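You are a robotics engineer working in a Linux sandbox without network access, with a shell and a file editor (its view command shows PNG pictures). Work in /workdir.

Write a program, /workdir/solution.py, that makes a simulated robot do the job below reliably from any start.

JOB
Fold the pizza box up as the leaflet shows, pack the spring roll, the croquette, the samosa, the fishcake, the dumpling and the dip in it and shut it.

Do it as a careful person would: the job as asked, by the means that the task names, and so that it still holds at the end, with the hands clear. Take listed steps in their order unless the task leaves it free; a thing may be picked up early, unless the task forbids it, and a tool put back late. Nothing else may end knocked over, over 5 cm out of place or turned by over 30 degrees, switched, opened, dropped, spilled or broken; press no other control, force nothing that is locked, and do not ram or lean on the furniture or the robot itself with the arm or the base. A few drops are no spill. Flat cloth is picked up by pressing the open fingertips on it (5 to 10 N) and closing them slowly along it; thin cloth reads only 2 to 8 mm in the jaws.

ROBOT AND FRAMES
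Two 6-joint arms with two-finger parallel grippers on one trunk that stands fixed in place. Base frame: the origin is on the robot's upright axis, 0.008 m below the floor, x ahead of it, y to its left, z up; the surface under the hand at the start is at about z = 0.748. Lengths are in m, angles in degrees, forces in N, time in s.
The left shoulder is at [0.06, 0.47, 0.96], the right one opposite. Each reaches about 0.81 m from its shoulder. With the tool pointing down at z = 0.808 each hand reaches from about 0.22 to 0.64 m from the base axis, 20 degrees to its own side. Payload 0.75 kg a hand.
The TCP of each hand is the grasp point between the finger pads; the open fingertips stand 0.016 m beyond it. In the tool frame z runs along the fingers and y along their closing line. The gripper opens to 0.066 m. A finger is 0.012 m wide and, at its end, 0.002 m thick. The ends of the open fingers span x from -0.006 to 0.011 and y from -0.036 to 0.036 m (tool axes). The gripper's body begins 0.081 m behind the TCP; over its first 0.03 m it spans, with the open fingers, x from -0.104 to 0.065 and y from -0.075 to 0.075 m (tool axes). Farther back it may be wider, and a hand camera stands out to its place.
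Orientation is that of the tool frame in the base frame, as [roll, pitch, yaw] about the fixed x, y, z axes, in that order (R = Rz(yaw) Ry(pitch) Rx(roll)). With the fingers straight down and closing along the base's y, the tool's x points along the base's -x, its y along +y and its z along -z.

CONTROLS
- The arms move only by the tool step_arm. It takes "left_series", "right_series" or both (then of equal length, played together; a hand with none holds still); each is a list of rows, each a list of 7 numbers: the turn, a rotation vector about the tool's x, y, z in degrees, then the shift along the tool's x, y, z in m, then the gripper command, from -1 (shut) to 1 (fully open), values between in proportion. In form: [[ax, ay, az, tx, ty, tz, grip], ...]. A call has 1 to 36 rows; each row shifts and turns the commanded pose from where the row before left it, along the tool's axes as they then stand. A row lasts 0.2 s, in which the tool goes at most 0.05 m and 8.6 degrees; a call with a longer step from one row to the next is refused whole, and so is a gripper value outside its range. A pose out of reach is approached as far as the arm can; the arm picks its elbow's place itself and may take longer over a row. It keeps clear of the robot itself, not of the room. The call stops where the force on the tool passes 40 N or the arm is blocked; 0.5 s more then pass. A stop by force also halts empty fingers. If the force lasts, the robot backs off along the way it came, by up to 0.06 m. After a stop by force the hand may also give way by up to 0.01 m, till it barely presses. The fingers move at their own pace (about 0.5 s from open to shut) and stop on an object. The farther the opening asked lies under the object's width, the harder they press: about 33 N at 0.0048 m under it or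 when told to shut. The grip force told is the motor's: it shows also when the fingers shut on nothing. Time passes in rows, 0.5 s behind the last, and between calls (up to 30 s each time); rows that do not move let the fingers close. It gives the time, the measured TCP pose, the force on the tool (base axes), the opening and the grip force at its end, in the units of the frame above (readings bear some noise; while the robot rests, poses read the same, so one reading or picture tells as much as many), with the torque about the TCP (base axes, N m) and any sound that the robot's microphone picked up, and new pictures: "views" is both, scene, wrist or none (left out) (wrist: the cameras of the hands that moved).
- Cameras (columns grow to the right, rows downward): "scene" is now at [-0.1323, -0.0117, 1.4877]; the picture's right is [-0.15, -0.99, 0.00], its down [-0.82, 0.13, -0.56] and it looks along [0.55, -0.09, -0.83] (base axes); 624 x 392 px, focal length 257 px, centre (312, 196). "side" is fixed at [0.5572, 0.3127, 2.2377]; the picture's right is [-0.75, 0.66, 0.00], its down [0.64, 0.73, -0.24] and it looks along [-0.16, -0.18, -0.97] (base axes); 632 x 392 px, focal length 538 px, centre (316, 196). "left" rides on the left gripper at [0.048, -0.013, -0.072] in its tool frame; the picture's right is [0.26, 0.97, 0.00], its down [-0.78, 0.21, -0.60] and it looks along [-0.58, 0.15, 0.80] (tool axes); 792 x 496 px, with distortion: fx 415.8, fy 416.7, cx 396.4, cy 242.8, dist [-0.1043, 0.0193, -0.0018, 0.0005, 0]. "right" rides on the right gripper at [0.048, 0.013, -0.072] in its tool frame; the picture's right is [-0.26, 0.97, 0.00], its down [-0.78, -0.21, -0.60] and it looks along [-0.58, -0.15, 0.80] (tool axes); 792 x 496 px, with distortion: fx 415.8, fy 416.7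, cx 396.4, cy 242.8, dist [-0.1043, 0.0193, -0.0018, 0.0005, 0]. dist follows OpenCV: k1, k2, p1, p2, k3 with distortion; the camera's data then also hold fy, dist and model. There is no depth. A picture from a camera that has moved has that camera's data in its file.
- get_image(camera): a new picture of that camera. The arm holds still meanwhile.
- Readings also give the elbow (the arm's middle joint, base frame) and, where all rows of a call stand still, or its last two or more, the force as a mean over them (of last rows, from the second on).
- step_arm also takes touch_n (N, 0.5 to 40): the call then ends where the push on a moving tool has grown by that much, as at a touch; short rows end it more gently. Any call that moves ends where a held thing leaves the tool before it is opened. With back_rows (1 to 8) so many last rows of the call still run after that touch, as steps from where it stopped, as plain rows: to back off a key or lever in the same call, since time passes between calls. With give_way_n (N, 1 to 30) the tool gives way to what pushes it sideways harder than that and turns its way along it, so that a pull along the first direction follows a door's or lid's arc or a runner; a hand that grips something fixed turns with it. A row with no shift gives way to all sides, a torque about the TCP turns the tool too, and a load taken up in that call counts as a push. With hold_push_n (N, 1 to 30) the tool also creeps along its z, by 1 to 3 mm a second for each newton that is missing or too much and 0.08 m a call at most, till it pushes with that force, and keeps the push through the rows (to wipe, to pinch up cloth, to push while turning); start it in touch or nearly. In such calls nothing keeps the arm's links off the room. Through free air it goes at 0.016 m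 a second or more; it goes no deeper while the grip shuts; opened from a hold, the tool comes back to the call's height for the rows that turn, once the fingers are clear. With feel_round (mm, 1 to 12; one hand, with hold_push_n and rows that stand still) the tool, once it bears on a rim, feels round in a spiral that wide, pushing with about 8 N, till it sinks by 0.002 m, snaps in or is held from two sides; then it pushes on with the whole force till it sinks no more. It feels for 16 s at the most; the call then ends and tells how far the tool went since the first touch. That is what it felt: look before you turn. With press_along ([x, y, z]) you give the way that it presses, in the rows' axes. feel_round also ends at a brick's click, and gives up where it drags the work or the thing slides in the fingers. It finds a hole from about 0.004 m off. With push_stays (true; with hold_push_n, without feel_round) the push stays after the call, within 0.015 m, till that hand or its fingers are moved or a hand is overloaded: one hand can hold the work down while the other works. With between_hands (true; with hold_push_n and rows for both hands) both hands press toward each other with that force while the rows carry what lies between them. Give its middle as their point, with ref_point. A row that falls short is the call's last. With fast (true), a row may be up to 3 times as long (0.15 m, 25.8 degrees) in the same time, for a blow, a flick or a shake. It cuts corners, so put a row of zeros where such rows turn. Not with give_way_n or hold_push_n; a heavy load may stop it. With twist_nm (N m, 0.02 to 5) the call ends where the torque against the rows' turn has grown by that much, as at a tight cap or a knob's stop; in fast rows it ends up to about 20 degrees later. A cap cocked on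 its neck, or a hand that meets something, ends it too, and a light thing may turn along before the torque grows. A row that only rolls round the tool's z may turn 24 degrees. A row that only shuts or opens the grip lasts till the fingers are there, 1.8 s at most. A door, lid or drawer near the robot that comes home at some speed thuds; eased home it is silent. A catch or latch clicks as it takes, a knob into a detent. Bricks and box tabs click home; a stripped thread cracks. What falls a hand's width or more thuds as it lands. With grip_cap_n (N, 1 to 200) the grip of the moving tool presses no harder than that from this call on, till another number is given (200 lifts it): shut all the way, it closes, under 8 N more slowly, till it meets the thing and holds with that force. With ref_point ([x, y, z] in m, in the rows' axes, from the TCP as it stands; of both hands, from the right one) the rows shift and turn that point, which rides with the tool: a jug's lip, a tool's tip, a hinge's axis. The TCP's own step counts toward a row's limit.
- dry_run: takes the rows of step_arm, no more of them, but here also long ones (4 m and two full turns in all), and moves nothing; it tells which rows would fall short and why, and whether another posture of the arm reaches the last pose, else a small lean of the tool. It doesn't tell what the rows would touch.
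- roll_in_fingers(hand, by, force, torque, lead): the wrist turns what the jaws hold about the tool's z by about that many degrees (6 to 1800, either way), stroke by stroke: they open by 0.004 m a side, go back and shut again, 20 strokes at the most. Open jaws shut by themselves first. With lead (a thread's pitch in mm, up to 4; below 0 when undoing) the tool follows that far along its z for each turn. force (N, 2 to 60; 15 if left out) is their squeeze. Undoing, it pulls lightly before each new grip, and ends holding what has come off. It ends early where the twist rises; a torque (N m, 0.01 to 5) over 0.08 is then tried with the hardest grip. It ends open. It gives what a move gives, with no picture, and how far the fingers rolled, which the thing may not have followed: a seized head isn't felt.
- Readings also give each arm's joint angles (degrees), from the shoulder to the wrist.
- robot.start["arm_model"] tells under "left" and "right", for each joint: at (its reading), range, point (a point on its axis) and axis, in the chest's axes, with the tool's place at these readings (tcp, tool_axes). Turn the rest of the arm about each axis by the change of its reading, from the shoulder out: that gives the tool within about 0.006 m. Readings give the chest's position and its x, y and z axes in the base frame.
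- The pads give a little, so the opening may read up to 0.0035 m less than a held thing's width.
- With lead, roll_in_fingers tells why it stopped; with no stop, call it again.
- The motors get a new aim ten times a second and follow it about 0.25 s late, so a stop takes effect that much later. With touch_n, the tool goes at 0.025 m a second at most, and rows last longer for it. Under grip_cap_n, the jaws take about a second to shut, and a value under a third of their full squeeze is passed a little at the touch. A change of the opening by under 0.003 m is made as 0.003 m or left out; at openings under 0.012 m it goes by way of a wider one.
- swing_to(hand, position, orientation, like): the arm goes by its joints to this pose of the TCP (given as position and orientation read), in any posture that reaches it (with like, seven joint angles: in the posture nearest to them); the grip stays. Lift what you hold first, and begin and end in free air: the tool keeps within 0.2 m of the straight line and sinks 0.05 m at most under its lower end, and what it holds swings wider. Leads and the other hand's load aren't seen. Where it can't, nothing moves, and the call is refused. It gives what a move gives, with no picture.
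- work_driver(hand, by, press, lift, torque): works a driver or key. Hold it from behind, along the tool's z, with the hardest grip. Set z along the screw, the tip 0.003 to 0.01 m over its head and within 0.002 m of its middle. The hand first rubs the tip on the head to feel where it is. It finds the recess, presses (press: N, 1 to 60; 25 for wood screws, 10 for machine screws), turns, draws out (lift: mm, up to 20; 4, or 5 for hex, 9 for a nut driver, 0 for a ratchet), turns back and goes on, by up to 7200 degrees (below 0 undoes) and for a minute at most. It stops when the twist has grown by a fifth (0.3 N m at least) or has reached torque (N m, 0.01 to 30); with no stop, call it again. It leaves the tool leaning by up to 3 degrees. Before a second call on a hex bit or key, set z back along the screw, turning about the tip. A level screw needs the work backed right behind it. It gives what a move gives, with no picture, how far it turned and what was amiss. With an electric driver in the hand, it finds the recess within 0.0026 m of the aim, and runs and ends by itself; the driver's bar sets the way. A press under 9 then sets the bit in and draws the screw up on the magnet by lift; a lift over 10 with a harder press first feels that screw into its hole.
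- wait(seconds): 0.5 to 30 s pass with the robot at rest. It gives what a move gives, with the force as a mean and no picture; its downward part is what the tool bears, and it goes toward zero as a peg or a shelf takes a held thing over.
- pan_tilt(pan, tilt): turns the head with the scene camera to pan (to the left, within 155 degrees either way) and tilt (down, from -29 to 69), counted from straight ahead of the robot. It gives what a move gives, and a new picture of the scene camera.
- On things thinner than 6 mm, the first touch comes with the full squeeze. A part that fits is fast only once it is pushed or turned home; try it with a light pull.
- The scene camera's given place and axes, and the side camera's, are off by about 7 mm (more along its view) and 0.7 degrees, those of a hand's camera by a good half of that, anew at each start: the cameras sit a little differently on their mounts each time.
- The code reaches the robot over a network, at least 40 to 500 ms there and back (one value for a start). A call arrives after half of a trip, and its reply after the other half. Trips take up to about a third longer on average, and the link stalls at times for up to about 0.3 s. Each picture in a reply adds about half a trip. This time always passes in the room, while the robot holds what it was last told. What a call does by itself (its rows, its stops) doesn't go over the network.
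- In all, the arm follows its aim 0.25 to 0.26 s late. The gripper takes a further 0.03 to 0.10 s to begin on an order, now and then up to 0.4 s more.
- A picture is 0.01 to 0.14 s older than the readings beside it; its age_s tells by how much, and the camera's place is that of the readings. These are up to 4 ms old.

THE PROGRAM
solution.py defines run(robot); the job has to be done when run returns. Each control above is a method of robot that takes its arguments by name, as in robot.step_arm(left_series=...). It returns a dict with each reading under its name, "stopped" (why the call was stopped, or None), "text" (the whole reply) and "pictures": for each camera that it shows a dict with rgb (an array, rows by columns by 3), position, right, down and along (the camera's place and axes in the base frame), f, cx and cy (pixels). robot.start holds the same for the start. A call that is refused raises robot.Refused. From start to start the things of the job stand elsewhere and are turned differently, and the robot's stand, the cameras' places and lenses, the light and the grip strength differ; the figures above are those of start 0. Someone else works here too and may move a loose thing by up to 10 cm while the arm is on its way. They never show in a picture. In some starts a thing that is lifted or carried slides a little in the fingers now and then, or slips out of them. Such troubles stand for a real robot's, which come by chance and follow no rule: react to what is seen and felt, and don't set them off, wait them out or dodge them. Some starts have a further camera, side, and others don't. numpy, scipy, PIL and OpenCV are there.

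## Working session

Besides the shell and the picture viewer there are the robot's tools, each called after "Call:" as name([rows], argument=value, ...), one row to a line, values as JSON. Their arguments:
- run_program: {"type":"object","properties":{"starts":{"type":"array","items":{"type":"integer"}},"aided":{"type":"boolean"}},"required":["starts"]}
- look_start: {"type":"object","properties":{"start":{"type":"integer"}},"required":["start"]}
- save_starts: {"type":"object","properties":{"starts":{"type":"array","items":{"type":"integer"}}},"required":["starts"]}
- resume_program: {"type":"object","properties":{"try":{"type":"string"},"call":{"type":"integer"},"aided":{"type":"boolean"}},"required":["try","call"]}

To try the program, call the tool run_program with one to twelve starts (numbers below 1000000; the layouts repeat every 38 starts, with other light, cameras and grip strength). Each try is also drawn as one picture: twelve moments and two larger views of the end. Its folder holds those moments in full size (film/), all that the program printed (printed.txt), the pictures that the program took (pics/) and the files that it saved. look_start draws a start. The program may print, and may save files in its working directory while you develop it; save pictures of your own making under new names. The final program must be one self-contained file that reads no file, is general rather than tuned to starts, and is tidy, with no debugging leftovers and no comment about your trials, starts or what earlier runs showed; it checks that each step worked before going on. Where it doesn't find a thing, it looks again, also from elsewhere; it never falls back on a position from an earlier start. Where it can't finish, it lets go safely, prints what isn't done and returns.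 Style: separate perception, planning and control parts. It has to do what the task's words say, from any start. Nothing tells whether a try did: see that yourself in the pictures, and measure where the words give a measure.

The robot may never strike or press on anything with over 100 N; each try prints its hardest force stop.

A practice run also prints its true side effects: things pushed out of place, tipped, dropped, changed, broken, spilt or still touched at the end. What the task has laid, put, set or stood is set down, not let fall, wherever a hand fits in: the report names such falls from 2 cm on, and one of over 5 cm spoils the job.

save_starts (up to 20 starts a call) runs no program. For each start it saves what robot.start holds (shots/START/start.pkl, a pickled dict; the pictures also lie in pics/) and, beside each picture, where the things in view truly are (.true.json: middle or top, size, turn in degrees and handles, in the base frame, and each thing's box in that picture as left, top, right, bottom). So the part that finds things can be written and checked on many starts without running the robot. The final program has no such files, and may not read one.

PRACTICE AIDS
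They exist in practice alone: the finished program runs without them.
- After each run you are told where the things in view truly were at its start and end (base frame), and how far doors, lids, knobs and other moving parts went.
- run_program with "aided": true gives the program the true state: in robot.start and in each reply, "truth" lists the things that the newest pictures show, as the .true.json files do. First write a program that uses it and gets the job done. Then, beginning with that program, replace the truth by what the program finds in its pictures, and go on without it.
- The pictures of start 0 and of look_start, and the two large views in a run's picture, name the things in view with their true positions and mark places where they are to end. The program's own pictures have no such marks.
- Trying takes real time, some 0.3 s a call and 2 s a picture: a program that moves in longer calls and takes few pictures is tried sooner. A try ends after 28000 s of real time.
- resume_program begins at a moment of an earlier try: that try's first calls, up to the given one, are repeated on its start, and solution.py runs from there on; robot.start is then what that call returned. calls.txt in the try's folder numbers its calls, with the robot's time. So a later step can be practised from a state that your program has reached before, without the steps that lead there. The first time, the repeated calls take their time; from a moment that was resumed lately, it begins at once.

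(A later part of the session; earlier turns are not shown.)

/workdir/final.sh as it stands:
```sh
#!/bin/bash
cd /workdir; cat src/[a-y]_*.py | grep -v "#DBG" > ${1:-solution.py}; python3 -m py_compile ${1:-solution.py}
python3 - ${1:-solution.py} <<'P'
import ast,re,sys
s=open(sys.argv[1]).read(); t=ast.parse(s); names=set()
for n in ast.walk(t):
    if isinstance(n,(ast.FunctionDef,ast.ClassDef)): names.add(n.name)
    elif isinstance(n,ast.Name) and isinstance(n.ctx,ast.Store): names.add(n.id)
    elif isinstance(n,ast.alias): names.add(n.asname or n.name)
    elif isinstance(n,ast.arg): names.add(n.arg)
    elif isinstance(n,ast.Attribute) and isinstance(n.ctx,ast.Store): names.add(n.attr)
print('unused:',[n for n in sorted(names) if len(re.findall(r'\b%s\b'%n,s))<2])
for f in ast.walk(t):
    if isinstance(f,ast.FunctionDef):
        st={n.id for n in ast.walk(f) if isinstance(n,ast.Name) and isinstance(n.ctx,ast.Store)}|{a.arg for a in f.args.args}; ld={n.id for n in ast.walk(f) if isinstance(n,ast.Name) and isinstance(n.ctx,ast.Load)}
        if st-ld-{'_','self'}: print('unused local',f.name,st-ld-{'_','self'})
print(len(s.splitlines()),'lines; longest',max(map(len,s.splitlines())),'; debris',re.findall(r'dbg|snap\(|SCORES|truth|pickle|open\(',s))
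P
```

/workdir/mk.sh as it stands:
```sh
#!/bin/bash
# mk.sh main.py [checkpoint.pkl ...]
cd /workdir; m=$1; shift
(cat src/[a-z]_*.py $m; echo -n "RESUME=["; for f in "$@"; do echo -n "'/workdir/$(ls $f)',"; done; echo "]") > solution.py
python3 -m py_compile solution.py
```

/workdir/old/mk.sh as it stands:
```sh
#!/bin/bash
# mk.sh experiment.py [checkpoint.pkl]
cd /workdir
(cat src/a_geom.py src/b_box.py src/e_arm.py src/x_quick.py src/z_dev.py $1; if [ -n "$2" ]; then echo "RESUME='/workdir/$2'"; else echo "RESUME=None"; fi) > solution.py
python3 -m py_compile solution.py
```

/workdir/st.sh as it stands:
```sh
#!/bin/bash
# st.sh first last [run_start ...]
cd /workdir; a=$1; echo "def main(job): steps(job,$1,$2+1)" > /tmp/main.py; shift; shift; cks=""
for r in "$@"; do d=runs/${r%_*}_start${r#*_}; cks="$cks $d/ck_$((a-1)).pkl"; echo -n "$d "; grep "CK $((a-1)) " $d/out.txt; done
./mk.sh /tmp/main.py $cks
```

```bash
cd /workdir && cat src/a_geom.py src/b_model.py
```

```text
"""Folds a flat pizza box blank, packs six foods in it and shuts it.

The parts, in this order: geometry, models of the robot and the things,
perception, planning, and control (one arm, then the job).
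"""

import re
from collections import namedtuple
from contextlib import suppress
from functools import cache, cached_property, partial, reduce
from itertools import combinations, product

import cv2
import numpy as np
from scipy.ndimage import distance_transform_edt, label, map_coordinates
from scipy.optimize import least_squares
from scipy.signal import fftconvolve
from scipy.sparse.csgraph import shortest_path
from scipy.spatial import ConvexHull
from scipy.spatial.distance import cdist
from scipy.spatial.transform import Rotation


class Setback(Exception):
    """Something could not be found, planned or done."""


# ===========================================================================
# Geometry (metres and degrees; poses are 4 x 4 matrices or stacks of them)
# ===========================================================================

X, Y, Z = np.eye(3)
SAME = np.eye(4)


def unit(v):
    v = np.asarray(v, float)
    return v / np.maximum(np.linalg.norm(v, axis=-1, keepdims=True), 1e-12)


def shift(x=0.0, y=0.0, z=0.0):
    pose = np.tile(SAME, np.broadcast(x, y, z).shape + (1, 1))
    pose[..., 0, 3], pose[..., 1, 3], pose[..., 2, 3] = x, y, z
    return pose


def turn(axis, degrees):
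    x, y, z = axis
    cross = np.array([[0, -z, y, 0], [z, 0, -x, 0], [-y, x, 0, 0], [0, 0, 0, 0]])
    angle = np.radians(np.asarray(degrees, float))[..., None, None]
    return SAME + np.sin(angle) * cross + (1 - np.cos(angle)) * (cross @ cross)


def flat_pose(x, y, z, yaw):
    return shift(x, y, z) @ turn(Z, yaw)


def step_pose(step):
    """Pose from a rotation vector and a shift."""
    pose = shift(*step[3:])
    pose[:3, :3] = cv2.Rodrigues(np.radians(step[:3]))[0]
    return pose


def step_of(pose):
    return np.r_[Rotation.from_matrix(pose[:3, :3]).as_rotvec(degrees=True), pose[:3, 3]]


def axes(z, x):
    """Orientation with the given z axis whose x axis lies nearest to the given one."""
    z = unit(z)
    x = unit(x - z * np.dot(x, z))
    pose = SAME.copy()
    pose[:3, :3] = np.column_stack([x, np.cross(z, x), z])
    return pose


def inverse(pose):
    return np.linalg.inv(pose)


def place(pose):
    return pose[..., :3, 3]


def yaw_of(pose):
    return np.degrees(np.arctan2(pose[..., 1, 0], pose[..., 0, 0]))


def apply(pose, points):
    """Takes rows of points from a frame to its parent."""
    return np.asarray(points, float) @ pose[..., :3, :3].swapaxes(-1, -2) + pose[..., None, :3, 3]


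def between(start, end, metres, degrees):
    """Poses after start up to end, no farther apart than the given shift and turn."""
    step = step_of(inverse(start) @ end)
    count = int(np.ceil(max(np.linalg.norm(step[3:]) / metres, np.linalg.norm(step[:3]) / degrees, 1)))
    return [start @ step_pose(step * (i + 1) / count) for i in range(count)]


def is_near(pose, other, metres=0.02, degrees=8):
    return len(between(pose, other, metres, degrees)) == 1


def rectangle(x, y):
    return np.array([(x, -y), (x, y), (-x, y), (-x, -y)])


def circle(radius, corners=12):
    angles = np.arange(corners) * 2 * np.pi / corners
    return radius * np.column_stack([np.cos(angles), np.sin(angles)])


def at_height(outline, z):
    return np.column_stack([outline, np.full(len(outline), z)])


def rim_of(outline, spacing):
    """Points along the sides of an anticlockwise outline, and the outward direction at each."""
    points, outward = [], []
    corners = at_height(outline, 0)
    for a, b in zip(corners, np.roll(corners, -1, 0)):
        count = int(np.linalg.norm(b - a) / spacing)
        points += [a + (b - a) * (i + 0.5) / count for i in range(count)]
        outward += [np.cross(unit(b - a), Z)] * count
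    return np.reshape(points, (-1, 3)), np.reshape(outward, (-1, 3))


class Solid:
    """A convex body, given by the planes of its faces."""

    def __init__(self, planes):
        self.planes = planes

    @classmethod
    def prism(cls, outline, low, high):
        hull = ConvexHull(np.vstack([at_height(outline, low), at_height(outline, high)]))
        return cls(np.unique(hull.equations.round(7) + 0.0, axis=0))

    def at(self, frame):
        return Solid(self.planes @ inverse(frame))

    def heights(self, points):
        """How far the points lie above each face; the first axis counts the faces."""
        flat = self.planes[:, :3] @ points.reshape(-1, 3).T + self.planes[:, 3:]
        return flat.reshape(-1, *points.shape[:-1])

    def distance(self, points):
        return self.heights(points).max(0)

    def hit(self, origin, rays):
        """How far along each unit ray from the origin the body is met."""
        closing = -self.planes[:, :3] @ rays.T
        closing[abs(closing) < 1e-12] = 1e-12
        crossing = self.heights(origin[None]) / closing
        enters = np.where(closing > 0, crossing, 0).max(0)
        leaves = np.where(closing < 0, crossing, np.inf).min(0)
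        return np.where((enters < leaves) & (leaves > 0), enters, np.inf)


def depth_behind(solids, origin, points):
    """How far behind each point the line of sight first meets a solid; negative where the point is hidden."""
    ranges = np.linalg.norm(points - origin, axis=1)
    rays = (points - origin) / ranges[:, None]
    return np.min([solid.hit(origin, rays) for solid in solids], axis=0) - ranges


# ===========================================================================
# Model: the robot
# ===========================================================================
# Hand poses are those of the point midway between the fingertips, with the tool's axes.

HANDS = ("left", "right")
OTHER = {"left": "right", "right": "left"}
SIGN = {"left": 1, "right": -1, "near": -1, "far": 1}
SHOULDER = {side: np.array([0.06, 0.47 * SIGN[side], 0.96]) for side in HANDS}
UPPER_ARM, FOREARM = np.array([0.0595, 0, 0.3]), 0.3
CROOK = np.degrees(np.arctan2(UPPER_ARM[0], UPPER_ARM[2]))
TIP = shift(0.0027, 0, 0.016)  # the fingertips in the tool frame
WRIST_TO_TIP = shift(z=0.1997) @ TIP
FULL_GAP = 0.066
DOWN = turn(Y, 180)
JOINT_LOW = np.array([-170, -100, CROOK + 12, -170, 10, -174])  # short of the stops and of singular postures
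JOINT_HIGH = np.array([170, 69.5, 172, 170, 125, 174])
JOINT_STOPS = np.array([174.5, 69.8, 177, 174.5, 125.7, 174.5])
CAMERA_MOUNT = {side: shift(0.0457, -0.0127 * SIGN[side], -0.0885)
                @ axes((-0.5767, 0.1527 * SIGN[side], 0.8026), np.array([0.2559 * SIGN[side], 0.9667, 0]))
                for side in HANDS}

# Balls (x, y, z, radius) that fill the hand; those of a finger ride on its jaw.
FINGER_BALLS = np.array([(0, 0.001, -0.003, 0.003), (0, 0.002, -0.015, 0.006)] + [
    (s * x, y, z, r) for s in (1, -1)
    for x, y, z, r in ((0.007, 0.005, -0.03, 0.007), (0.011, 0.01, -0.046, 0.009), (0.015, 0.015, -0.066, 0.013))])
HAND_BALLS = np.vstack([
    FINGER_BALLS, FINGER_BALLS * [1, -1, 1, 1],
    [(x, s * y, z, 0.014) for x in (-0.012, 0.012) for s in (1, -1) for y, z in ((0.025, -0.1), (0.064, -0.108))],
    [(0.051, 0.012, -0.101, 0.013), (0.051, -0.012, -0.101, 0.013), (-0.092, 0, -0.136, 0.03),
     (-0.02, 0, -0.136, 0.033), (0, 0, -0.175, 0.043), (0, 0, -0.216, 0.04)]])
BALL_JAW = np.r_[np.repeat([0.5, -0.5], len(FINGER_BALLS)), np.zeros(len(HAND_BALLS) - 2 * len(FINGER_BALLS))]
LINK_SHARES = np.linspace(0, 1, 7)[1:, None]
BALL_RADII = np.r_[HAND_BALLS[:, 3], np.full(2 * len(LINK_SHARES), 0.042)]

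PLATFORM = Solid.prism([(-0.18, 0.77), (0.18, 0.77), (0.18, 0.809), (0.179, 0.81), (-0.18, 0.81)], -0.62, 0.62).at(turn(X, 90))
ROBOT_BODY = [PLATFORM] + [Solid.prism(circle(radius, 8) + SHOULDER[side][:2], 0.8, top)
                           for side in HANDS for radius, top in ((0.105, 0.9), (0.06, 1.0))]


def arm_chain(side, q):
    """Elbow, wrist and hand pose at the joint angles q."""
    q = np.moveaxis(q, -1, 0)
    elbow = shift(*SHOULDER[side]) @ turn(Z, q[0]) @ turn(Y, q[1]) @ shift(*UPPER_ARM)
    wrist = elbow @ turn(Y, q[2]) @ shift(z=FOREARM)
    return place(elbow), place(wrist), wrist @ turn(Z, q[3]) @ turn(Y, q[4]) @ turn(Z, q[5]) @ WRIST_TO_TIP


def forward(side, q):
    return arm_chain(side, q)[2]


def joints_for(side, hand):
    """Elbow-up joint angles for a hand pose; beyond its reach the elbow comes out overstretched."""
    x, y, z = np.moveaxis(place(hand @ inverse(WRIST_TO_TIP)) - SHOULDER[side], -1, 0)
    upper = np.linalg.norm(UPPER_ARM)
    cosine = (x * x + y * y + z * z - upper ** 2 - FOREARM ** 2) / (2 * upper * FOREARM)
    bend = np.arccos(np.clip(cosine, -1, 1)) - np.arccosh(np.maximum(cosine, 1))
    lean = np.arctan2(np.hypot(x, y), z) - np.arctan2(FOREARM * np.sin(bend), upper + FOREARM * np.cos(bend))
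    waist, lean, bend = np.degrees([np.arctan2(y, x), lean, bend])
    m = turn(Y, -lean - bend) @ turn(Z, -waist) @ hand
    wrist = np.degrees([np.arctan2(m[..., 1, 2], m[..., 0, 2]), np.arccos(np.clip(m[..., 2, 2], -1, 1)),
                        np.arctan2(m[..., 2, 1], -m[..., 2, 0])])
    return np.stack([waist, lean - CROOK, bend + CROOK, *wrist], -1)


def hand_balls(hand, gap):
    return apply(hand, HAND_BALLS[:, :3] + np.multiply.outer(gap, BALL_JAW)[..., None] * Y)


def arm_balls(side, q, gap):
    """Middles of the balls of BALL_RADII: hand, forearm and upper arm."""
    elbow, wrist, hand = arm_chain(side, q)
    links = [a[..., None, :] + LINK_SHARES * (b - a)[..., None, :] for a, b in ((wrist, elbow), (elbow, SHOULDER[side]))]
    return np.concatenate([hand_balls(hand, gap), *links], -2)


def read_joints(reply, side):
    """Joint angles that go with the hand pose which the motors report."""
    roll, pitch, yaw = reply[f"{side}_orientation"]
    return joints_for(side, flat_pose(*reply[f"{side}_position"], yaw) @ turn(Y, pitch) @ turn(X, roll) @ TIP)


# ===========================================================================
# Model: the box
# ===========================================================================
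# The box frame lies in the middle of the floor panel, half way through the card, with y
# toward the lid and x away from the robot. Outlines are given as on the flat blank.

CARD = 0.003
HALF_WIDTH, HALF_LENGTH, WALL_HEIGHT = 0.1015, 0.1067, 0.0514
Panel = namedtuple("Panel", "parent crease width outline solid")


def box_panels():
    panels = {}

    def add(name, parent, crease, outward, outline):
        outline = np.array(outline)[ConvexHull(outline).vertices]
        panels[name] = Panel(parent, shift(*crease) @ axes(Z, outward), ((outline - crease) @ outward[:2]).max(),
                             outline, Solid.prism(outline, -CARD / 2, CARD / 2))

    def across(name, parent, outward, inner, outer):
        add(name, parent, (0, inner[1]), outward, [(s * x, y) for x, y in (inner, outer) for s in (1, -1)])

    across("floor", None, Y, (HALF_WIDTH, -HALF_LENGTH), (HALF_WIDTH, HALF_LENGTH))
    across("front wall", "floor", -Y, (0.103, -HALF_LENGTH), (0.103, -0.1578))
    across("wall top", "front wall", -Y, (0.103, -0.1578), (0.0985, -0.1644))
    across("inner wall", "wall top", -Y, (0.0985, -0.1644), (0.0965, -0.2127))
    across("back wall", "floor", Y, (0.102, HALF_LENGTH), (0.102, 0.158))
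    across("lid", "back wall", Y, (0.0965, 0.158), (0.0965, 0.36))
    across("lid flap", "lid", Y, (0.093, 0.36), (0.083, 0.403))
    for name in "near", "far":
        s = np.array([SIGN[name], 1])
        add(f"{name} tab", "inner wall", s * (0.056, -0.2127), -Y,
            s * [(0.038, -0.2127), (0.041, -0.2155), (0.072, -0.2155), (0.075, -0.2127)])
        add(f"{name} side", "floor", s * (HALF_WIDTH, 0), s[0] * X,
            s * [(HALF_WIDTH, -0.1032), (0.1529, -0.1032), (0.1529, 0.1032), (HALF_WIDTH, 0.1032)])
        for end, e in ("front", s * (1, -1)), ("back", s):
            add(f"{name} {end} ear", f"{name} side", e * (0.1285, 0.1032), e[1] * Y,
                e * [(0.1055, 0.1032), (0.1515, 0.1032), (0.1515, 0.1415), (0.142, 0.1612), (0.1055, 0.1612)])
        add(f"{name} wing", "lid", s * (0.0965, 0.273), s[0] * X,
            s * [(0.0965, 0.163), (0.113, 0.1695), (0.122, 0.178), (0.132, 0.193), (0.141, 0.21),
                 (0.141, 0.337), (0.0965, 0.3535)])
    return panels


PANELS = box_panels()
BLANK_OUTLINES = [panel.outline for panel in PANELS.values()]
SIDES = ("near side", "far side")
EARS = ("near front ear", "far front ear", "near back ear", "far back ear")
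FRONT = ("front wall", "wall top", "inner wall")
BACK = ("back wall", "lid")
LID = (*BACK, "lid flap")
WINGS = ("far wing", "near wing")


def carried_by(names):
    """The named panels and all that hang on them."""
    found = set(names)
    for name, panel in PANELS.items():
        if panel.parent in found:
            found.add(name)
    return found


class Box:
    """Where the box is and how far each panel is folded at its crease."""

    def __init__(self, frame, angles=None):
        self.frame = frame
        self.angles = dict.fromkeys(PANELS, 0.0) | (angles or {})

    def folded(self, angles):
        return Box(self.frame, self.angles | angles)

    def placed(self, frame):
        return Box(frame, self.angles)

    def crease(self, name, angle):
        """Frame in the middle of a crease: x runs out along the panel when folded by the angle, z is its inner face."""
        panel = PANELS[name]
        return self.panel_frame(panel.parent) @ panel.crease @ turn(-Y, angle)

    def panel_frame(self, name):
        """Takes a panel's points from the flat blank to the base frame."""
        if name == "floor":
            return self.frame
        return self.crease(name, self.angles[name]) @ inverse(PANELS[name].crease)

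    @cached_property
    def frames(self):
        return np.stack(np.broadcast_arrays(*[self.panel_frame(name) for name in PANELS]), -3)

    @property
    def centre_of_mass(self):
        middles = [apply(frame, at_height(outline, 0)).mean(0) for frame, outline in zip(self.frames, BLANK_OUTLINES)]
        return np.average(middles, axis=0, weights=[ConvexHull(outline).volume for outline in BLANK_OUTLINES])

    @cached_property
    def solids(self):
        return [panel.solid.at(frame) for panel, frame in zip(PANELS.values(), self.frames)]


# ===========================================================================
# Model: the other things (frames on the surface that they stand on)
# ===========================================================================

BOARD_OUTLINE, BOARD_HEIGHT = rectangle(0.095, 0.155), 0.01
BOARD = Solid.prism(BOARD_OUTLINE, -0.05, BOARD_HEIGHT)

# The leaflet is a tent. Its frame lies in the middle of the printed face's foot, with x into the tent.
LEAFLET = Solid.prism([(0, 0), (0.193, 0), (0.0965, 0.265)], -0.21, 0.21).at(turn(X, 90))
LEAFLET_FACE = turn(Y, 20) @ axes(-X, -Y)
LEAFLET_PICTURES = [rectangle(0.0358, 0.0358) + (0.0998, 0.0493),
                    np.array([(-0.0903, 0.0135), (-0.0447, 0.0505), (-0.0443, 0.0675), (-0.108, 0.0935),
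                              (-0.154, 0.058), (-0.1545, 0.0405)]),
                    np.array([(0.153, 0.1265), (0.1875, 0.1515), (0.138, 0.1705), (0.1015, 0.1455)])]


# A food's outline and height, the share of its height where it is widest, its colour (red over blue and over green,
# as logarithms, against the table's), the turn after which it looks the same, the turn from one good grip to the next,
# the jaws' gap in such a grip, and its place in the box.
Food = namedtuple("Food", "outline height widest tint period grip_step gap slot")


def rounded_bar(length, width):
    ends = circle(width / 2) @ turn(Z, 15)[:2, :2] * (0.6, 1.035)
    return ends + np.sign(ends) * (length / 2 - 0.29 * width, 0)


def rounded_triangle(radius):
    return circle(radius, 9)[:, ::-1] * np.tile([[1], [0.67], [0.67]], (3, 1))


FOODS = {
    "spring roll": Food(rounded_bar(0.085, 0.027), 0.024, 0.5, (0.8, 0.31), 180, 180, 0.023, (-0.052, 0.035)),
    "croquette": Food(rounded_bar(0.056, 0.029), 0.026, 0.5, (1.0, 0.43), 180, 180, 0.028, (0.052, 0.02)),
    "samosa": Food(rounded_triangle(0.0305), 0.02, 0.5, (0.8, 0.24), 120, 60, 0.048, (0.004, 0.056)),
    "fishcake": Food(circle(0.0245), 0.018, 0.5, (0.8, 0.34), 1, 30, 0.046, (0.0, -0.004)),
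    "dumpling": Food(circle(0.0225), 0.026, 0.45, (0.04, 0.0), 1, 30, 0.036, (0.038, -0.046)),
    "dip": Food(circle(0.0225), 0.031, 1.0, (-0.12, 0.0), 1, 30, 0.038, (-0.038, -0.046)),
}
FOOD_SOLIDS = {name: Solid.prism(food.outline, -0.02, food.height) for name, food in FOODS.items()}


class World:
    """What is known of the things on the table."""

    def __init__(self, box, board, leaflet):
        self.box, self.board, self.leaflet = box, board, leaflet
        self.foods = {}  # frames by name
        self.table_map = None

    @property
    def table_height(self):
        return self.board[2, 3]

    def solids(self):
        return self.box.solids + [FOOD_SOLIDS[name].at(frame) for name, frame in self.foods.items()]

    def in_box(self, frame):
        return all(abs(place(inverse(self.box.frame) @ frame)[:2]) < HALF_WIDTH)

    def on_surface(self, frame):
        """The frame brought to the height of what lies under it."""
        on_board = all(abs(place(inverse(self.board) @ frame)[:2]) < BOARD_OUTLINE.max(0))
        return shift(z=self.table_height + (BOARD_HEIGHT if on_board else CARD * self.in_box(frame)) - frame[2, 3]) @ frame

    def update_box(self, box):
        """What lies in the box has moved with it."""
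        motion = box.frame @ inverse(self.box.frame)
        self.foods |= {name: motion @ frame for name, frame in self.foods.items() if self.in_box(frame)}
        self.box = box
```

```bash
cd /workdir && sed -n 150,530p src/d_plan.py
```

```text
        for x, roll in product((-0.07, 0, 0.07), (0, 90, 180, 270)):
            pose = partial(poke_pose, x, roll, y=y, lean=lean)
            ways.append(Way(side, pose, pose(BLANK, z=[0.05, CARD, -0.01]), 0.0, footing=(x, y, 0), press=8))
    return ways


def twist_ways(box, name, start, sides, radius, height, slants):
    """Ways to grip an upright panel from above, at a height over the middle of its crease, and turn it."""
    up = PANELS[name].crease[:3, 1] @ PANELS[PANELS[name].parent].crease[:3, 0]
    ways = []
    for side, (rank, slant), spin in product(sides, enumerate(slants), (1, -1)):
        pose = partial(grip_pose, name, up * height, up * (90 - slant), spin, radius=radius)
        keys = [pose(box, start, back=0.045), *pose(box, np.linspace(start, OVERFOLD[name], 7))]
        ways.append(Way(side, pose, keys, 0.035 if name in WINGS else 0.045, rank / 20))
    return ways


@cache
def ear_task(name, start=0):
    return side_by_side(twist_ways(TRAY, name, start, HANDS, 0.04, 0.005, [0]), pin_ways())


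def poke_ways(side, xs, rolls, keys, gap, sweep=(), footing=()):
    poses = [partial(poke_pose, x, roll) for x, roll in product(xs, rolls)]
    return [Way(side, pose, [pose(BLANK, *key) for key in keys], gap, 2 * abs(pose.args[0] - xs[0]), sweep, footing)
            for pose in poses]


@cache
def slide_ways():
    keys = [(0.07, 0.07, 0), (0.07, -0.008, 0)]
    return [way for side in HANDS
            for way in poke_ways(side, (0, -0.04, 0.04), (0, 180), keys, FULL_GAP, footing=(-0.04, 0.1, 0))]


STANDING = 50  # the angle from which a side can be gripped from above


def standing_sides(box):
    return [name for name in SIDES if box.angles[name] > STANDING]


def moving_ways(box):
    """Groups of ways to move the box: taking it by a side, clear of the lid, or, till the ears are in, pressing on it."""
    lid = [solid for name, solid in zip(PANELS, box.placed(SAME).solids) if name in carried_by(["lid"])]
    carries = [way for name in standing_sides(box) for way in carry_ways(name)
               if min((solid.distance(hand_balls(way.keys, way.gap)) - HAND_BALLS[:, 3]).min() for solid in lid) > 0.01]
    slides = slide_ways() if max(box.angles[ear] for ear in EARS) < STANDING else []
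    return [ways for ways in (carries, slides) if ways]


def hold_ways(side, name, ys, pitches, press):
    """Ways to hold the tray down by a side, the hand leaning toward the front by the pitch."""
    ways, s = [], SIGN[name.split()[0]]
    for y, pitch, spin in product(ys, pitches, (1, -1)):
        pose = partial(grip_pose, name, y * s, -pitch * s, spin)
        keys = [*pose(BLANK, 90, 0.03, [0.08, 0]), pose(BLANK, 90, 0.015)]
        ways.append(Way(side, pose, keys, 0.04, abs(y - ys[0]) + abs(pitch - pitches[0]) / 200,
                        footing=(s * HALF_WIDTH, y, 0), press=press))
    return ways


WALL_TOP_EDGE = -0.1003  # y of the crease above the inner wall


@cache
def front_task():
    """The right hand rolls the front over while the left one holds the tray; then that one pinches and presses it home."""
    options = []
    for name, roll in zip(SIDES, (0, 180)):
        x = 0.068 * SIGN[name.split()[0]]
        wedges = poke_ways("right", [x], [roll], [(-0.228, 0.06, 30), (-0.222, 0.005, 32), (-0.207, 0.005, 38),
                                                  (-0.069, 0.045, 43, -0.026)], 0.0)
        pinches = poke_ways("left", [-x], [roll], [(WALL_TOP_EDGE, 0.085, 0), (-0.103, 0.006, 0)], 0.062)
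        presses = poke_ways("left", (0, -0.04, 0.04), (90, 270), [(WALL_TOP_EDGE, 0.1, 0), (WALL_TOP_EDGE, 0.03, 0)], 0.0)
        options += product(wedges, hold_ways("left", name, (0.04, 0), (0, -20, -35), 12), pinches, presses)
    return options


@cache
def tray_ways():
    return [way for name in SIDES for way in hold_ways("right", name, [-0.05], (35, 25, 45), 15)]


def lid_at(box, wall, lid):
    return box.folded({"back wall": wall, "lid": lid})


def behind_lid(wall, lid, flap):
    """y, z and lean of shut fingers that get under the lid's edge, stand it up and go down behind it."""
    edge = PANELS["lid"].width + PANELS["lid flap"].width * max(np.cos(np.radians(flap)), 0)
    totals = np.linspace(max(wall + lid - 8, 2), max(wall + lid - 8, 93), 10)
    y, z = lid_point(wall, totals - wall, np.linspace(edge - 0.016, 0.185, 10))
    leans = np.interp(totals, (0, 25), (-42, -60))
    crease_y, crease_z = lid_point(wall, 90, 0)
    return [(y[0] + 0.04, max(z[0] + 0.02, 0.07), leans[0]), *zip(y, z, leans),
            (crease_y - 0.003, crease_z + 0.06, -60), (crease_y + 0.022, 0.035, -55), (0.185, 0.005, -48)]


BACK_WALL_PUSH = [(0.138, 0.005, -48), (0.137, 0.02, -48), (0.123, 0.032, -48), (0.11, 0.036, -48)]


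def back_wall_ways(wall, lid, flap, xs=(0, -0.05, 0.05), more_keys=()):
    keys = [*behind_lid(wall, lid, flap), *BACK_WALL_PUSH, *more_keys]
    return poke_ways("left", xs, (0, 180), keys[:1] + keys[1:11:3] + keys[11:], 0.0,
                     sweep_of(TRAY.folded({"back wall": wall, "lid flap": flap}), "lid", np.linspace(lid, 90 - wall, 8)))


@cache
def back_wall_task(wall=0, lid=0, flap=0):
    return list(product(back_wall_ways(wall, lid, flap), tray_ways()))


@cache
def wing_task(name, wall=35, lid=5, start=0):
    return list(product(twist_ways(lid_at(TRAY, wall, lid), name, start, ["left"], 0.037, 0.054, (15, 10, 5, 0, -10)),
                        tray_ways()))


FLAP_FOLD = [(18, 22, 90), (18, 22, 125), (18, 22, 90), (25, 33, 78)]  # angles of back wall, lid and flap


@cache
def flap_task(wall=35, lid=5, flap=0):
    wall, lid, flap = np.transpose([(wall, lid, flap)] * 2 + FLAP_FOLD + FLAP_FOLD[-1:])
    works = []
    for along, pitch, spin in product((0, -0.04, 0.04), (0, -15, 15), (1, -1)):
        pose = partial(grip_pose, "lid flap", along, pitch, spin, radius=0.025)
        keys = pose(lid_at(TRAY, wall, lid), flap, back=np.r_[0.045, np.zeros(len(flap) - 2), 0.045])
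        works.append(Way("left", pose, keys, 0.05, 2 * abs(along) + abs(pitch) / 150))
    return list(product(works, tray_ways()))


LID_PUSH = [(0.123, 0.034, -70), (0.11, 0.036, -68), (0.11, 0.036, -36), (0.11, 0.036, -34)]  # the lower of the open fingers
BOX_STOP = [(-0.135, 0.1, 50), (-0.122, 0.042, 50), (-0.112, 0.042, 50)]
FLAP_TUCK = [(58, 25, 0.062), (74, 25, 0.062), (75, 32, 0.036), (83.5, 33, 0.03), (84, 15, 0.032), (84.5, 15, 0.06)]
LID_HOME = (90, 20, 0.06)


def tuck_key(lid, lean, gap, reach=0.172):
    """One fingertip lies on the lid, at that angle, near its edge; the other hangs over the edge, before the flap."""
    return *lid_point(90, lid, reach), lean, -gap / 2


@cache
def closing_task(wall=30, lid=5, flap=75):
    """The left hand pushes the lid over from behind while the right one stops the box and then tucks the flap in."""
    pushes = back_wall_ways(wall, lid, flap, [0], [(*key, -FULL_GAP / 2) for key in LID_PUSH])
    tucks = [tuck_key(*key) for key in (*FLAP_TUCK, LID_HOME)]
    return list(product(pushes, poke_ways("right", [0], (0, 180), BOX_STOP + tucks, 0.0)))


@cache
def lid_press_task():
    return [(way,) for way in poke_ways("right", [0], (0, 180), [tuck_key(*FLAP_TUCK[0]), tuck_key(*LID_HOME)], FULL_GAP)]


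@cache
def reach_task(slot):
    """The right hand, which can get at the foods, gets to a place in the box."""
    poses = [flat_pose(*slot, [0.08, 0.01], yaw) @ turn(-Y, 25) @ DOWN for yaw in (60, 90, 120)]
    return [(Way("right", None, keys, 0.05),) for keys in poses]


def folds_left(box):
    """The folding tasks that the box still needs, in their order."""
    needs = [(task(name), name, angle) for name in SIDES
             for task, angle in ((ear_lift_task, 7), (pry_task, STANDING), (side_fold_task, 68))]
    needs += [(ear_task(name), name, 60) for name in EARS]
    needs += [(front_task(), "front wall", 70), (back_wall_task(), "lid", 15)]
    needs += [(wing_task(name), name, 60) for name in WINGS] + [(flap_task(), "lid flap", 60)]
    return [task for task, name, angle in needs if box.angles[name] < angle]


# ===========================================================================
# Planning: choosing ways, places for the box and routes for the arms
# ===========================================================================

def joint_margin(q):
    return np.minimum(q - JOINT_LOW, JOINT_HIGH - q).min(-1)


def joint_line(start, goal):
    return np.linspace(start, goal, int(np.max(abs(goal - start) / (3.5, 3.5, 5, 6, 6, 6))) + 2)[1:]


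def between_arms(balls, other_balls):
    spans = cdist(balls.reshape(-1, 3), other_balls).reshape(*balls.shape[:-1], len(other_balls))
    return ((spans - BALL_RADII).min(-1) - BALL_RADII).min(-1)


EASILY, BARELY = 0.12, -0.15  # merits that will do: as a rule, and where there is no better place


class Planner:
    """Rates poses by their ease: 1 with room to spare, 0 at the limit of the joints or of the free space."""

    def __init__(self, world, calibration):
        self.world, self.calibration = world, calibration

    def things(self):
        """What stands on the table besides the box, each with the distance to keep from it."""
        world = self.world
        return [(LEAFLET.at(world.leaflet), 0.015), (BOARD.at(world.board), 0.004)] + [
            (FOOD_SOLIDS[name].at(frame), 0.006) for name, frame in world.foods.items()]

    @staticmethod
    def clearance(balls, things):
        """How much room an arm has to spare; its upper arm may come near the robot's body."""
        lower = len(BALL_RADII) - len(LINK_SHARES)
        spare = [(solid.distance(balls) - BALL_RADII).min(-1) - margin for solid, margin in things]
        spare += [(solid.distance(balls) - BALL_RADII)[..., :lower].min(-1) - 0.016 for solid in ROBOT_BODY]
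        return np.min(spare, axis=0)

    def ease(self, side, poses, gap, things):
        q = joints_for(side, poses)
        balls = arm_balls(side, q, gap)
        lowest = (balls[..., 2] - BALL_RADII)[..., 2 * len(FINGER_BALLS):].min(-1)
        room = np.minimum(self.clearance(balls, things), lowest - np.minimum(self.world.table_height, poses[..., 2, 3]))
        return np.minimum(np.minimum(joint_margin(q - self.calibration.offsets[side]) / 10, 1), room / 0.02)

    def on_map(self, layer, points):
        return map_coordinates(self.world.table_map[layer], np.moveaxis(TABLE_GRID.cells(points), -1, 0), order=1, cval=-1)

    def card_room(self, points):
        """How far the card is from touching something."""
        solids = [*ROBOT_BODY, LEAFLET.at(self.world.leaflet), BOARD.at(self.world.board @ shift(z=0.02))]
        return np.min([solid.distance(points).min(-1) for solid in solids], axis=0)

    def shove_ease(self, shove, frames):
        """Want of room beyond the box speaks against a place, but does not rule it out."""
        corners = sweep_of(self.world.box.placed(SAME), "floor", [0])
        room = self.card_room(apply(frames, corners[corners[:, 0] > HALF_WIDTH] + shove * X))
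        return np.maximum((room - 0.004) / 0.015, 0.9 * BARELY)

    def way_ease(self, way, frames):
        poses = frames[:, None] @ way.keys
        q = joints_for(way.side, poses)
        # The wrist must not come straight between two key poses either.
        least_bend = np.minimum(q[:, 1:, 4], q[:, :-1, 4]) * np.cos(np.radians(np.diff(q[..., 3]) / 2))
        margins = np.hstack([joint_margin(q - self.calibration.offsets[way.side]), least_bend - JOINT_LOW[4]])
        ease = np.minimum(margins.min(1) / 10, 1)
        ease[abs(np.diff(q, axis=1)).max((1, 2)) > 170] = -1
        able = ease > BARELY
        if able.any():
            poses = poses[able]
            limits = [self.ease(way.side, poses, way.gap, self.things()).min(1)]
            limits += list((self.on_map(0, apply(frames[able], way.footing)).T - 0.006) / 0.02)
            if len(way.sweep):
                limits.append((self.card_room(apply(frames[able], way.sweep)) - 0.004) / 0.015)
            ease[able] = np.min(limits, axis=0)
        return ease

    def rate(self, task, frames):
        """The merit of each option with the box at each frame; it is negative where the option can't be done."""
        ways = set().union(*task)
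        shove = max(way.shove for way in ways)
        most = self.shove_ease(shove, frames) if shove else 1
        eases = {way: np.minimum(self.way_ease(way, frames), most) for way in ways}
        return np.array([np.min([eases[way] for way in option], axis=0) * (1 - sum(way.cost for way in option))
                         for option in task])

    def choose(self, task, held=None, least=EASILY):
        """The best option with the box where it is, if possible one that keeps the held way; None without any."""
        merits = self.rate(task, self.world.box.frame[None])[:, 0]
        best = np.argmax(merits + [held in option and merit > 0.2 for option, merit in zip(task, merits)])
        return task[best] if merits[best] > least else None

    def sides_in_order(self):
        """The side that is begun or easier to get at comes first; the far one if the blank has to be moved anyway."""
        def readiness(name):
            merits = [self.rate(task(name), box.frame[None]).max() for task in (ear_lift_task, pry_task)]
            return box.angles[name] // 7 + max(min(merits), EASILY + 0.01 * (name == "far side"))

        box = self.world.box
        return sorted(SIDES, key=readiness, reverse=True)

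    def box_room(self, frames):
        """How much room the box has to spare at each frame, both to other things and on the table."""
        box = self.world.box.placed(SAME)
        rim = np.flatnonzero(RIM_PARTS < len(PANELS))[::4]
        outline = np.vstack([moved(box.frames[RIM_PARTS[rim]], RIM_POINTS[rim]), sweep_of(box, "floor", [0])])
        outline = apply(frames, outline[(abs(outline[:, 0]) > 0.09) | (abs(outline[:, 1]) > 0.1)])
        floor = apply(frames, at_height(0.8 * PANELS["floor"].outline, 0))
        return np.min([self.card_room(outline) - 0.012, self.on_map(1, outline).min(-1) - 0.012,
                       self.on_map(0, floor).min(-1), self.on_map(0, moved(frames, box.centre_of_mass)) - 0.05], axis=0)

    def place_scores(self, tasks, frames, least):
        """A place has to serve the first task, and is the better the more of the following ones it serves too."""
        room, scores = self.box_room(frames), 0
        merit = np.where(room > 0, 0.5 + room / 0.02, -1)
        for rank, task in enumerate(tasks):
            able = merit > least
            if able.any():
                merit[able] = np.minimum(merit[able], self.rate(task, frames[able]).max(0))
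            scores += np.where(merit > least, np.minimum(merit, 0.7) * (1 if rank else 3), 0 if rank else -np.inf)
        return scores

    def good_places(self, tasks, spacing, least, may_turn):
        """Steps in x, y and yaw to places for the tasks, the best and nearest first."""
        now = self.world.box.frame
        yaws = np.arange(-48, 49, spacing * 640) if may_turn else yaw_of(now)
        x, y, yaw = np.reshape(np.meshgrid(np.arange(0.25, 0.6, spacing), np.arange(-0.1, 0.5, 0.0125), yaws), (3, -1))
        frames = flat_pose(x, y, now[2, 3], yaw)
        steps = np.column_stack([x - now[0, 3], y - now[1, 3], yaw - yaw_of(now)])
        scores = -2 * np.hypot(steps[:, 0], steps[:, 1]) - abs(steps[:, 2]) / 200
        scores += np.concatenate([self.place_scores(tasks, frames[i:i + 1000], least) for i in range(0, len(frames), 1000)])
        return steps[np.argsort(-scores)[:min(np.isfinite(scores).sum(), 100)]]

    def find_move(self, tasks):
        """The way to move the box to a good place for the tasks, and its frames on the way; it stays if there is none."""
        now, even = self.world.box.frame, np.linspace(0, 1, 11)
        early, late = np.minimum(2 * even, 1), np.maximum(2 * even - 1, 0)
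        timings = [(even, even, even), *product((late, early), (early, late), (even, early, late))]
        for (spacing, least), ways in product([(0.0125, EASILY), (0.00625, BARELY)], moving_ways(self.world.box)):
            for step, timing in product(self.good_places(tasks, spacing, least + 0.1, ways != slide_ways()), timings):
                dx, dy, turned = step[:, None] * timing
                path = shift(dx, dy) @ now @ turn(Z, turned)
                room = self.box_room(path)
                if room.min() > min(room[0], -0.002) - 0.002:
                    merits = self.rate([(way,) for way in ways], path).min(1)
                    if merits.max() > least:
                        return ways[merits.argmax()], path
        return None, now[None]

    def route(self, side, start, goal, gap, other_balls):
        """Joint angles from start to goal that keep the arm clear of everything."""
        table = Solid(np.array([[0, 0, 1, -self.world.table_height]]))
        things = [(solid, 0) for solid in [table, *self.world.box.solids, *[solid for solid, _ in self.things()]]]

        def room(q):
            balls = arm_balls(side, q, gap)
            return np.minimum(self.clearance(balls, things), between_arms(balls, other_balls))

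        if room(joint_line(start, goal)).min() > 0.03:
            return joint_line(start, goal)
        ends = np.array([start, goal])
        hands, least_room = forward(side, ends), min(0.004, *room(ends)) - 0.003
        away = shift(*0.1 * unit((place(hands) - place(self.world.box.frame)) * (1, 1, 0)).T)
        raised = [*shift(z=[0.03, 0.07, 0.12, 0.2, 0.3])[:, None] @ hands, *shift(z=[0.02, 0.2])[:, None] @ away @ hands,
                  hands @ shift(z=-0.07)]
        raised = joints_for(side, np.concatenate(raised))
        drawn_in = [np.r_[q[0], bend, q[3:]] for q in ends for bend in ((-20, 90), (-10, 60), (-25, 120))]
        nodes = np.vstack([ends, raised[joint_margin(raised) > 0], drawn_in])
        costs = np.zeros((len(nodes), len(nodes)))
        for i, j in combinations(range(len(nodes)), 2):
            rooms = room(joint_line(nodes[i], nodes[j]))
            if rooms.min() > least_room:
                costs[i, j] = np.sum(1 + (np.maximum(0.04 - rooms, 0) / 0.012) ** 4)
        _, toward_goal = shortest_path(costs, directed=False, indices=1, return_predecessors=True)
        if toward_goal[0] < 0:
            raise Setback(f"the {side} arm has no free route")
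        path, node = [], 0
        while node != 1:
            path += list(joint_line(nodes[node], nodes[toward_goal[node]]))
            node = toward_goal[node]
        return path

    def rest_pose(self, side):
        poses = rest_poses(side, place(self.world.box.frame))
        things = self.things() + [(solid, 0.01) for solid in self.world.box.solids]
        return poses[np.minimum(self.ease(side, poses, FULL_GAP, things), 0.5).argmax()]

    def viewpoints(self, side, other_balls, targets, distance, tilts):
        """Joint angles at which a hand's camera looks at one of the targets from free space."""
        heading, tilt = np.reshape(np.meshgrid(np.arange(0, 360, 30), tilts), (2, -1))
        poses = np.concatenate([viewpoint(target, heading, tilt, distance) for target in targets])
        things = self.things() + [(solid, 0.02) for solid in self.world.box.solids]
        q = joints_for(side, poses)
        return q[(self.ease(side, poses, FULL_GAP, things) > 0.9) & (between_arms(arm_balls(side, q, FULL_GAP), other_balls) > 0.04)]


def most_varied(stances, taken, count):
    """Picks joint angles that differ as much as can be from those taken and from each other."""
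    picked = []
    while len(picked) < min(count, len(stances)):
        weights = np.array([1.5, 1.5, 1, 1.5, 1.5, 0.5])
        picked.append(stances[cdist(stances * weights, (taken + picked) * weights).min(1).argmax()])
    return picked
```

```bash
cd /workdir && cat src/f_bench.py src/y_run.py
```

```text
# ===========================================================================
# Control: looking, travelling, holding and moving the box
# ===========================================================================

class Bench:
    """The robot at the table, with what it knows of the things there."""

    def __init__(self, robot):
        self.rig = Rig(robot)
        self.arms = self.rig.arms
        self.world = self.planner = None
        self.held = None  # the way in which a hand now holds the box still
        self.seen_at = None  # the readings at the last look
        self.doubt = {}  # for the creases that were worked since that look, the ranges in which their angles lie
        self.surveys = 0

    @property
    def box(self):
        return self.world.box

    def expect(self, angles):
        self.world.box = self.box.folded(angles)

    def survey(self):
        """Finds the things from high up, then calibrates arms and cameras on close views of them."""
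        views = self.high_views()
        fingers = {side: match_fingers([view for view in views if view.camera == side]) for side in HANDS}
        for view in views:
            view.hidden = view.robot_mask()
        learn_table_colour(views)
        world = find_things(views, TABLE_GUESS, 0.15)  # till they are calibrated, the views agree only roughly
        learn_table_colour(views, world)
        world = calibrate(views, fingers, world, (40, 30, 20, 10))
        world = calibrate(views, fingers, find_things(views, world.table_height), (15, 10, 6))
        for name in "board", "leaflet":
            dbg('share',name,'%.2f'%outline_share(views, world, name),'%.2f'%SCORES[name]) #DBG
            if outline_share(views, world, name) < 0.45:
                raise Setback(f"the {name} was not seen clearly")
        self.adopt(world)
        self.adopt(calibrate(views + self.close_views(), fingers, self.world, (30, 15, 8, 5)))
        learn_table_colour(views, self.world)
        self.world.table_map = map_table(views, self.world)
        self.world.foods = find_foods([view for view in views if view.camera != "left"], FOODS, place(self.world.board),
                                      0.16, self.world.table_height + BOARD_HEIGHT)
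        surveyed = self.box.frame
        self.look(self.arms["left"])
        if not is_near(surveyed, self.box.frame, 0.012, 4):
            raise Setback("the blank does not lie where it was first seen")

    def high_views(self):
        """Views over the whole table, each time from somewhat other places."""
        views = []
        for side in reversed(HANDS):
            arm = self.arms[side]
            self.rig.calibration.offsets[side] = np.zeros(6)
            for q in joints_for(side, survey_poses(side, self.surveys)):
                arm.follow(joint_line(arm.joints, q), gap=FULL_GAP)
                views += self.rig.views([side])
        self.surveys += 1
        return views + self.rig.views(["scene"])

    def close_views(self):
        views = []
        targets = [place(self.world.board), *apply(self.box.frame, [(x, y, 0) for x in (-0.07, 0.07) for y in (-0.13, 0.15)])]
        for side, arm in self.arms.items():
            stances = self.viewpoints(arm, targets[side == "left":], 0.22)
            for q in sorted(most_varied(stances, [arm.joints], 5), key=lambda q: -q[5] * SIGN[side]):
                self.travel(arm, forward(side, q))
                views += self.rig.views([side])
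            self.rest(arm)
        return views

    def adopt(self, world):
        self.world, self.planner = world, Planner(world, self.rig.calibration)

    def viewpoints(self, arm, targets, distance, tilts=(-15, 5, 25)):
        return self.planner.viewpoints(arm.side, self.arms[OTHER[arm.side]].balls, targets, distance, tilts)

    def travel(self, arm, pose, gap=None):
        route = self.planner.route(arm.side, arm.joints, joints_for(arm.side, pose), max(arm.gap, gap or 0),
                                   self.arms[OTHER[arm.side]].balls)
        arm.follow(route, gap=gap)
        arm.take_bearings()

    def rest(self, arm):
        pose = self.planner.rest_pose(arm.side)
        if np.linalg.norm(place(pose) - place(arm.aim)) > 0.005:
            self.travel(arm, pose, FULL_GAP)

    def rest_arms(self):
        for arm in self.arms.values() if self.world else ():
            self.rest(arm)

    def look(self, arm, roam=True):
        """Finds the box anew, and the angles of the creases in doubt; if need be, the arm looks from elsewhere."""
        views, stances = self.rig.views([arm.side, OTHER[arm.side], "scene"]), [arm.joints]
        while True:
            try:
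                self.world.update_box(track_box(views, self.world, self.doubt))
                self.seen_at, self.doubt = self.rig.reply, {}
                return
            except Setback:
                targets = [place(self.box.crease(name, 0)) for name in self.doubt] or [place(self.box.frame)]
                fresh = most_varied(self.viewpoints(arm, targets, 0.28), stances, 1)
                if not roam or not fresh or len(stances) > 3:
                    raise
            stances += fresh
            self.travel(arm, forward(arm.side, stances[-1]), FULL_GAP)
            views = self.rig.views([arm.side, "scene"]) + [view for view in views if view.camera in HANDS]

    def glance(self, arm):
        """Finds the box's place anew, if that can be done from where the hands are."""
        with suppress(Setback):
            self.world.update_box(track_box(self.rig.views([arm.side, "scene"]), self.world, {}))

    def stand_back(self, arm):
        """Rests the arms and looks. Rough angles from the head camera first let them find their way round the box."""
        self.world.box = search_angles(self.rig.views(["scene"]), self.box, self.doubt)
        self.rest(arm)
        if self.held is None:
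            self.rest_arms()
        self.look(arm)

    def let_go(self):
        """Both hands stop pushing, open a little and draw back from whatever they touch; the one that holds goes last."""
        for arm in sorted(self.arms.values(), key=lambda arm: arm.force.any()):
            with suppress(Setback):
                arm.let_go(arm.gap + 0.02 * (arm.gap > EMPTY_GAP))
                if self.world and place(arm.aim)[2] < self.world.table_height + 0.27:
                    arm.back_off(0.03)
                    arm.back_off(0.04)
        self.held = None

    def hover(self, way):
        """Brings a hand to the start of a way and looks from there; tells whether the box was where it was expected."""
        arm, expected = self.arms[way.side], self.box.frame @ way.keys[0]
        if self.seen_at is not self.rig.reply or not is_near(arm.aim, expected):
            self.travel(arm, expected, way.gap)
            self.look(arm)
            if not is_near(self.box.frame @ way.keys[0], expected):
                return False
            if not is_near(arm.aim, expected):
                self.travel(arm, expected, way.gap)
        return True

    def get_ready(self, task):
        """Brings the box to where the task can be done and the hands to their starts; gives the option chosen."""
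        least = EASILY
        for _ in range(6):
            option = self.planner.choose(task, self.held, least)
            if option is None:
                self.move_box([task, *folds_left(self.box)])
                least = BARELY
                continue
            work, hold = option[0], next((way for way in option if way.press), None)
            if hold is not self.held:
                self.release_hold()
            if hold is None:
                self.rest(self.arms[OTHER[work.side]])
            if (hold is self.held or self.take_hold(hold)) and self.hover(work):
                return option
        raise Setback("the box could not be brought to a place where the hands can work on it")

    def take_hold(self, way):
        arm = self.arms[way.side]
        self.rest(self.arms[OTHER[way.side]])
        if not self.hover(way):
            return False
        start, pose = self.box.frame @ way.keys[:2]
        arm.move(start, pose @ shift(z=-0.008), gap=way.gap)
        arm.settle(0.002)
        arm.move(pose, metres=0.004)
        if way.gap < FULL_GAP:
            arm.shut(FULL_SQUEEZE)
        arm.press(-way.press * Z)
        self.held = way
        return True

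    def release_hold(self):
        if self.held:
            way, self.held = self.held, None
            arm = self.arms[way.side]
            arm.let_go(way.gap)
            arm.move(arm.aim @ inverse(way.keys[1]) @ way.keys[0])

    def slip_under(self, arm, path, hinge, degrees):
        """The holding hand tips the box about a line across it, so that the other one gets under an edge that lay flat."""
        holder, axis = self.arms[self.held.side], self.box.frame @ shift(y=hinge)
        level = holder.aim
        arm.move(shift(z=0.008) @ path[0], gap=0, squeeze=10)
        arm.settle()
        holder.stay(2, push=0)
        holder.move(*[axis @ turn(X, degrees) @ inverse(axis) @ level] * 3, metres=0.005, degrees=1.5)
        snap(holder.side,'scene') #DBG
        arm.move(*path, metres=0.005)
        snap(arm.side,'scene') #DBG
        holder.move(level, metres=0.005, degrees=1.5)
        holder.press(-self.held.press * Z)

    def grip_side(self, way, radius):
        """Grips a side from above; where it leans out, the closing jaws stand it up."""
        arm, name = self.arms[way.side], way.pose.args[0]
        outward = self.box.crease(name, self.box.angles[name])[:3, 0] * (1, 1, 0) * (WALL_HEIGHT + radius) / 2
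        above, astride = shift(*outward) @ way.pose(self.box, 90, radius, [0.075 - radius, 0])
        arm.move(above, above, gap=0.04 + np.linalg.norm(outward))
        arm.move(astride)
        arm.settle(0.002)
        arm.move(way.pose(self.box, 90, radius), metres=0.005, gap=0, squeeze=15)
        arm.grip_card()

    def move_box(self, tasks):
        """Slides the box to a place that suits the tasks, holding it by a side or pressing on its floor."""
        self.release_hold()
        way, path = self.planner.find_move(tasks)
        if is_near(path[0], path[-1], 0.006, 2):
            return
        sides = [] if way in slide_ways() else standing_sides(self.box)
        arm = self.arms[way.side]
        self.rest(self.arms[OTHER[way.side]])
        if not self.hover(way):
            return
        self.doubt = {name: (20, 100) for name in sides if self.box.angles["front wall"] < 70}
        if sides:
            self.grip_side(way, 0.025)
        else:
            arm.move(way.pose(self.box, 0.07, 0.012, 0), gap=way.gap)
            arm.move(way.pose(self.box, 0.07, CARD / 2, 0), metres=0.004)
            arm.press(-6 * Z)
        grip = inverse(self.box.frame) @ arm.aim
        arm.move(*path[1:] @ grip, metres=0.01, degrees=2.5)
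        self.world.update_box(self.box.placed(path[-1]))
        if sides:
            arm.settle(0.002)
        arm.let_go(max(arm.gap, 0.03))
        arm.move(path[-1] @ way.keys[0])
        self.look(arm)


# ===========================================================================
# Control: the whole job
# ===========================================================================

STEPS = [("find the things", Bench.survey), ("fold the sides up", fold_sides), ("fold the ears in", fold_ears),
         ("roll the front wall over", fold_front), ("raise the back wall", raise_back_wall),
         ("fold the wings in", fold_wings), ("fold the lid flap in", fold_flap),
         ("bring the box to the board", bring_box_near),
         *[(f"pack the {name}", partial(pack, name=name)) for name in FOODS], ("shut the box", shut_box)]


def see_through(bench, text, step):
    """Does a step; after a setback the hands let go, look again and try anew. Tells whether the step got done."""
    for looker in None, *HANDS * 4:
        try:
            if step is Bench.survey:
                bench.rest_arms()
            elif looker:
                bench.stand_back(bench.arms[looker])
            step(bench)
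            return True
        except (Setback, ValueError) as setback:
            print(f"Trying to {text}: {setback}")
            exc(setback) #DBG
            bench.let_go()
    return False


def run(robot):
    bench = Bench(robot)
    steps = list(STEPS)
    while steps and see_through(bench, *steps[0]):
        steps.pop(0)
    with suppress(Setback):
        bench.rest_arms()
    print("Not done: " + "; ".join(text for text, _ in steps) if steps else "The box is folded, packed and shut.")
```

```bash
cd /workdir && cp -r src old/src_102 && ./final.sh /tmp/final.py && ./st.sh 0 14 && wc -l solution.py
```

```text
unused: []
2584 lines; longest 133 ; debris []
2736 solution.py
```

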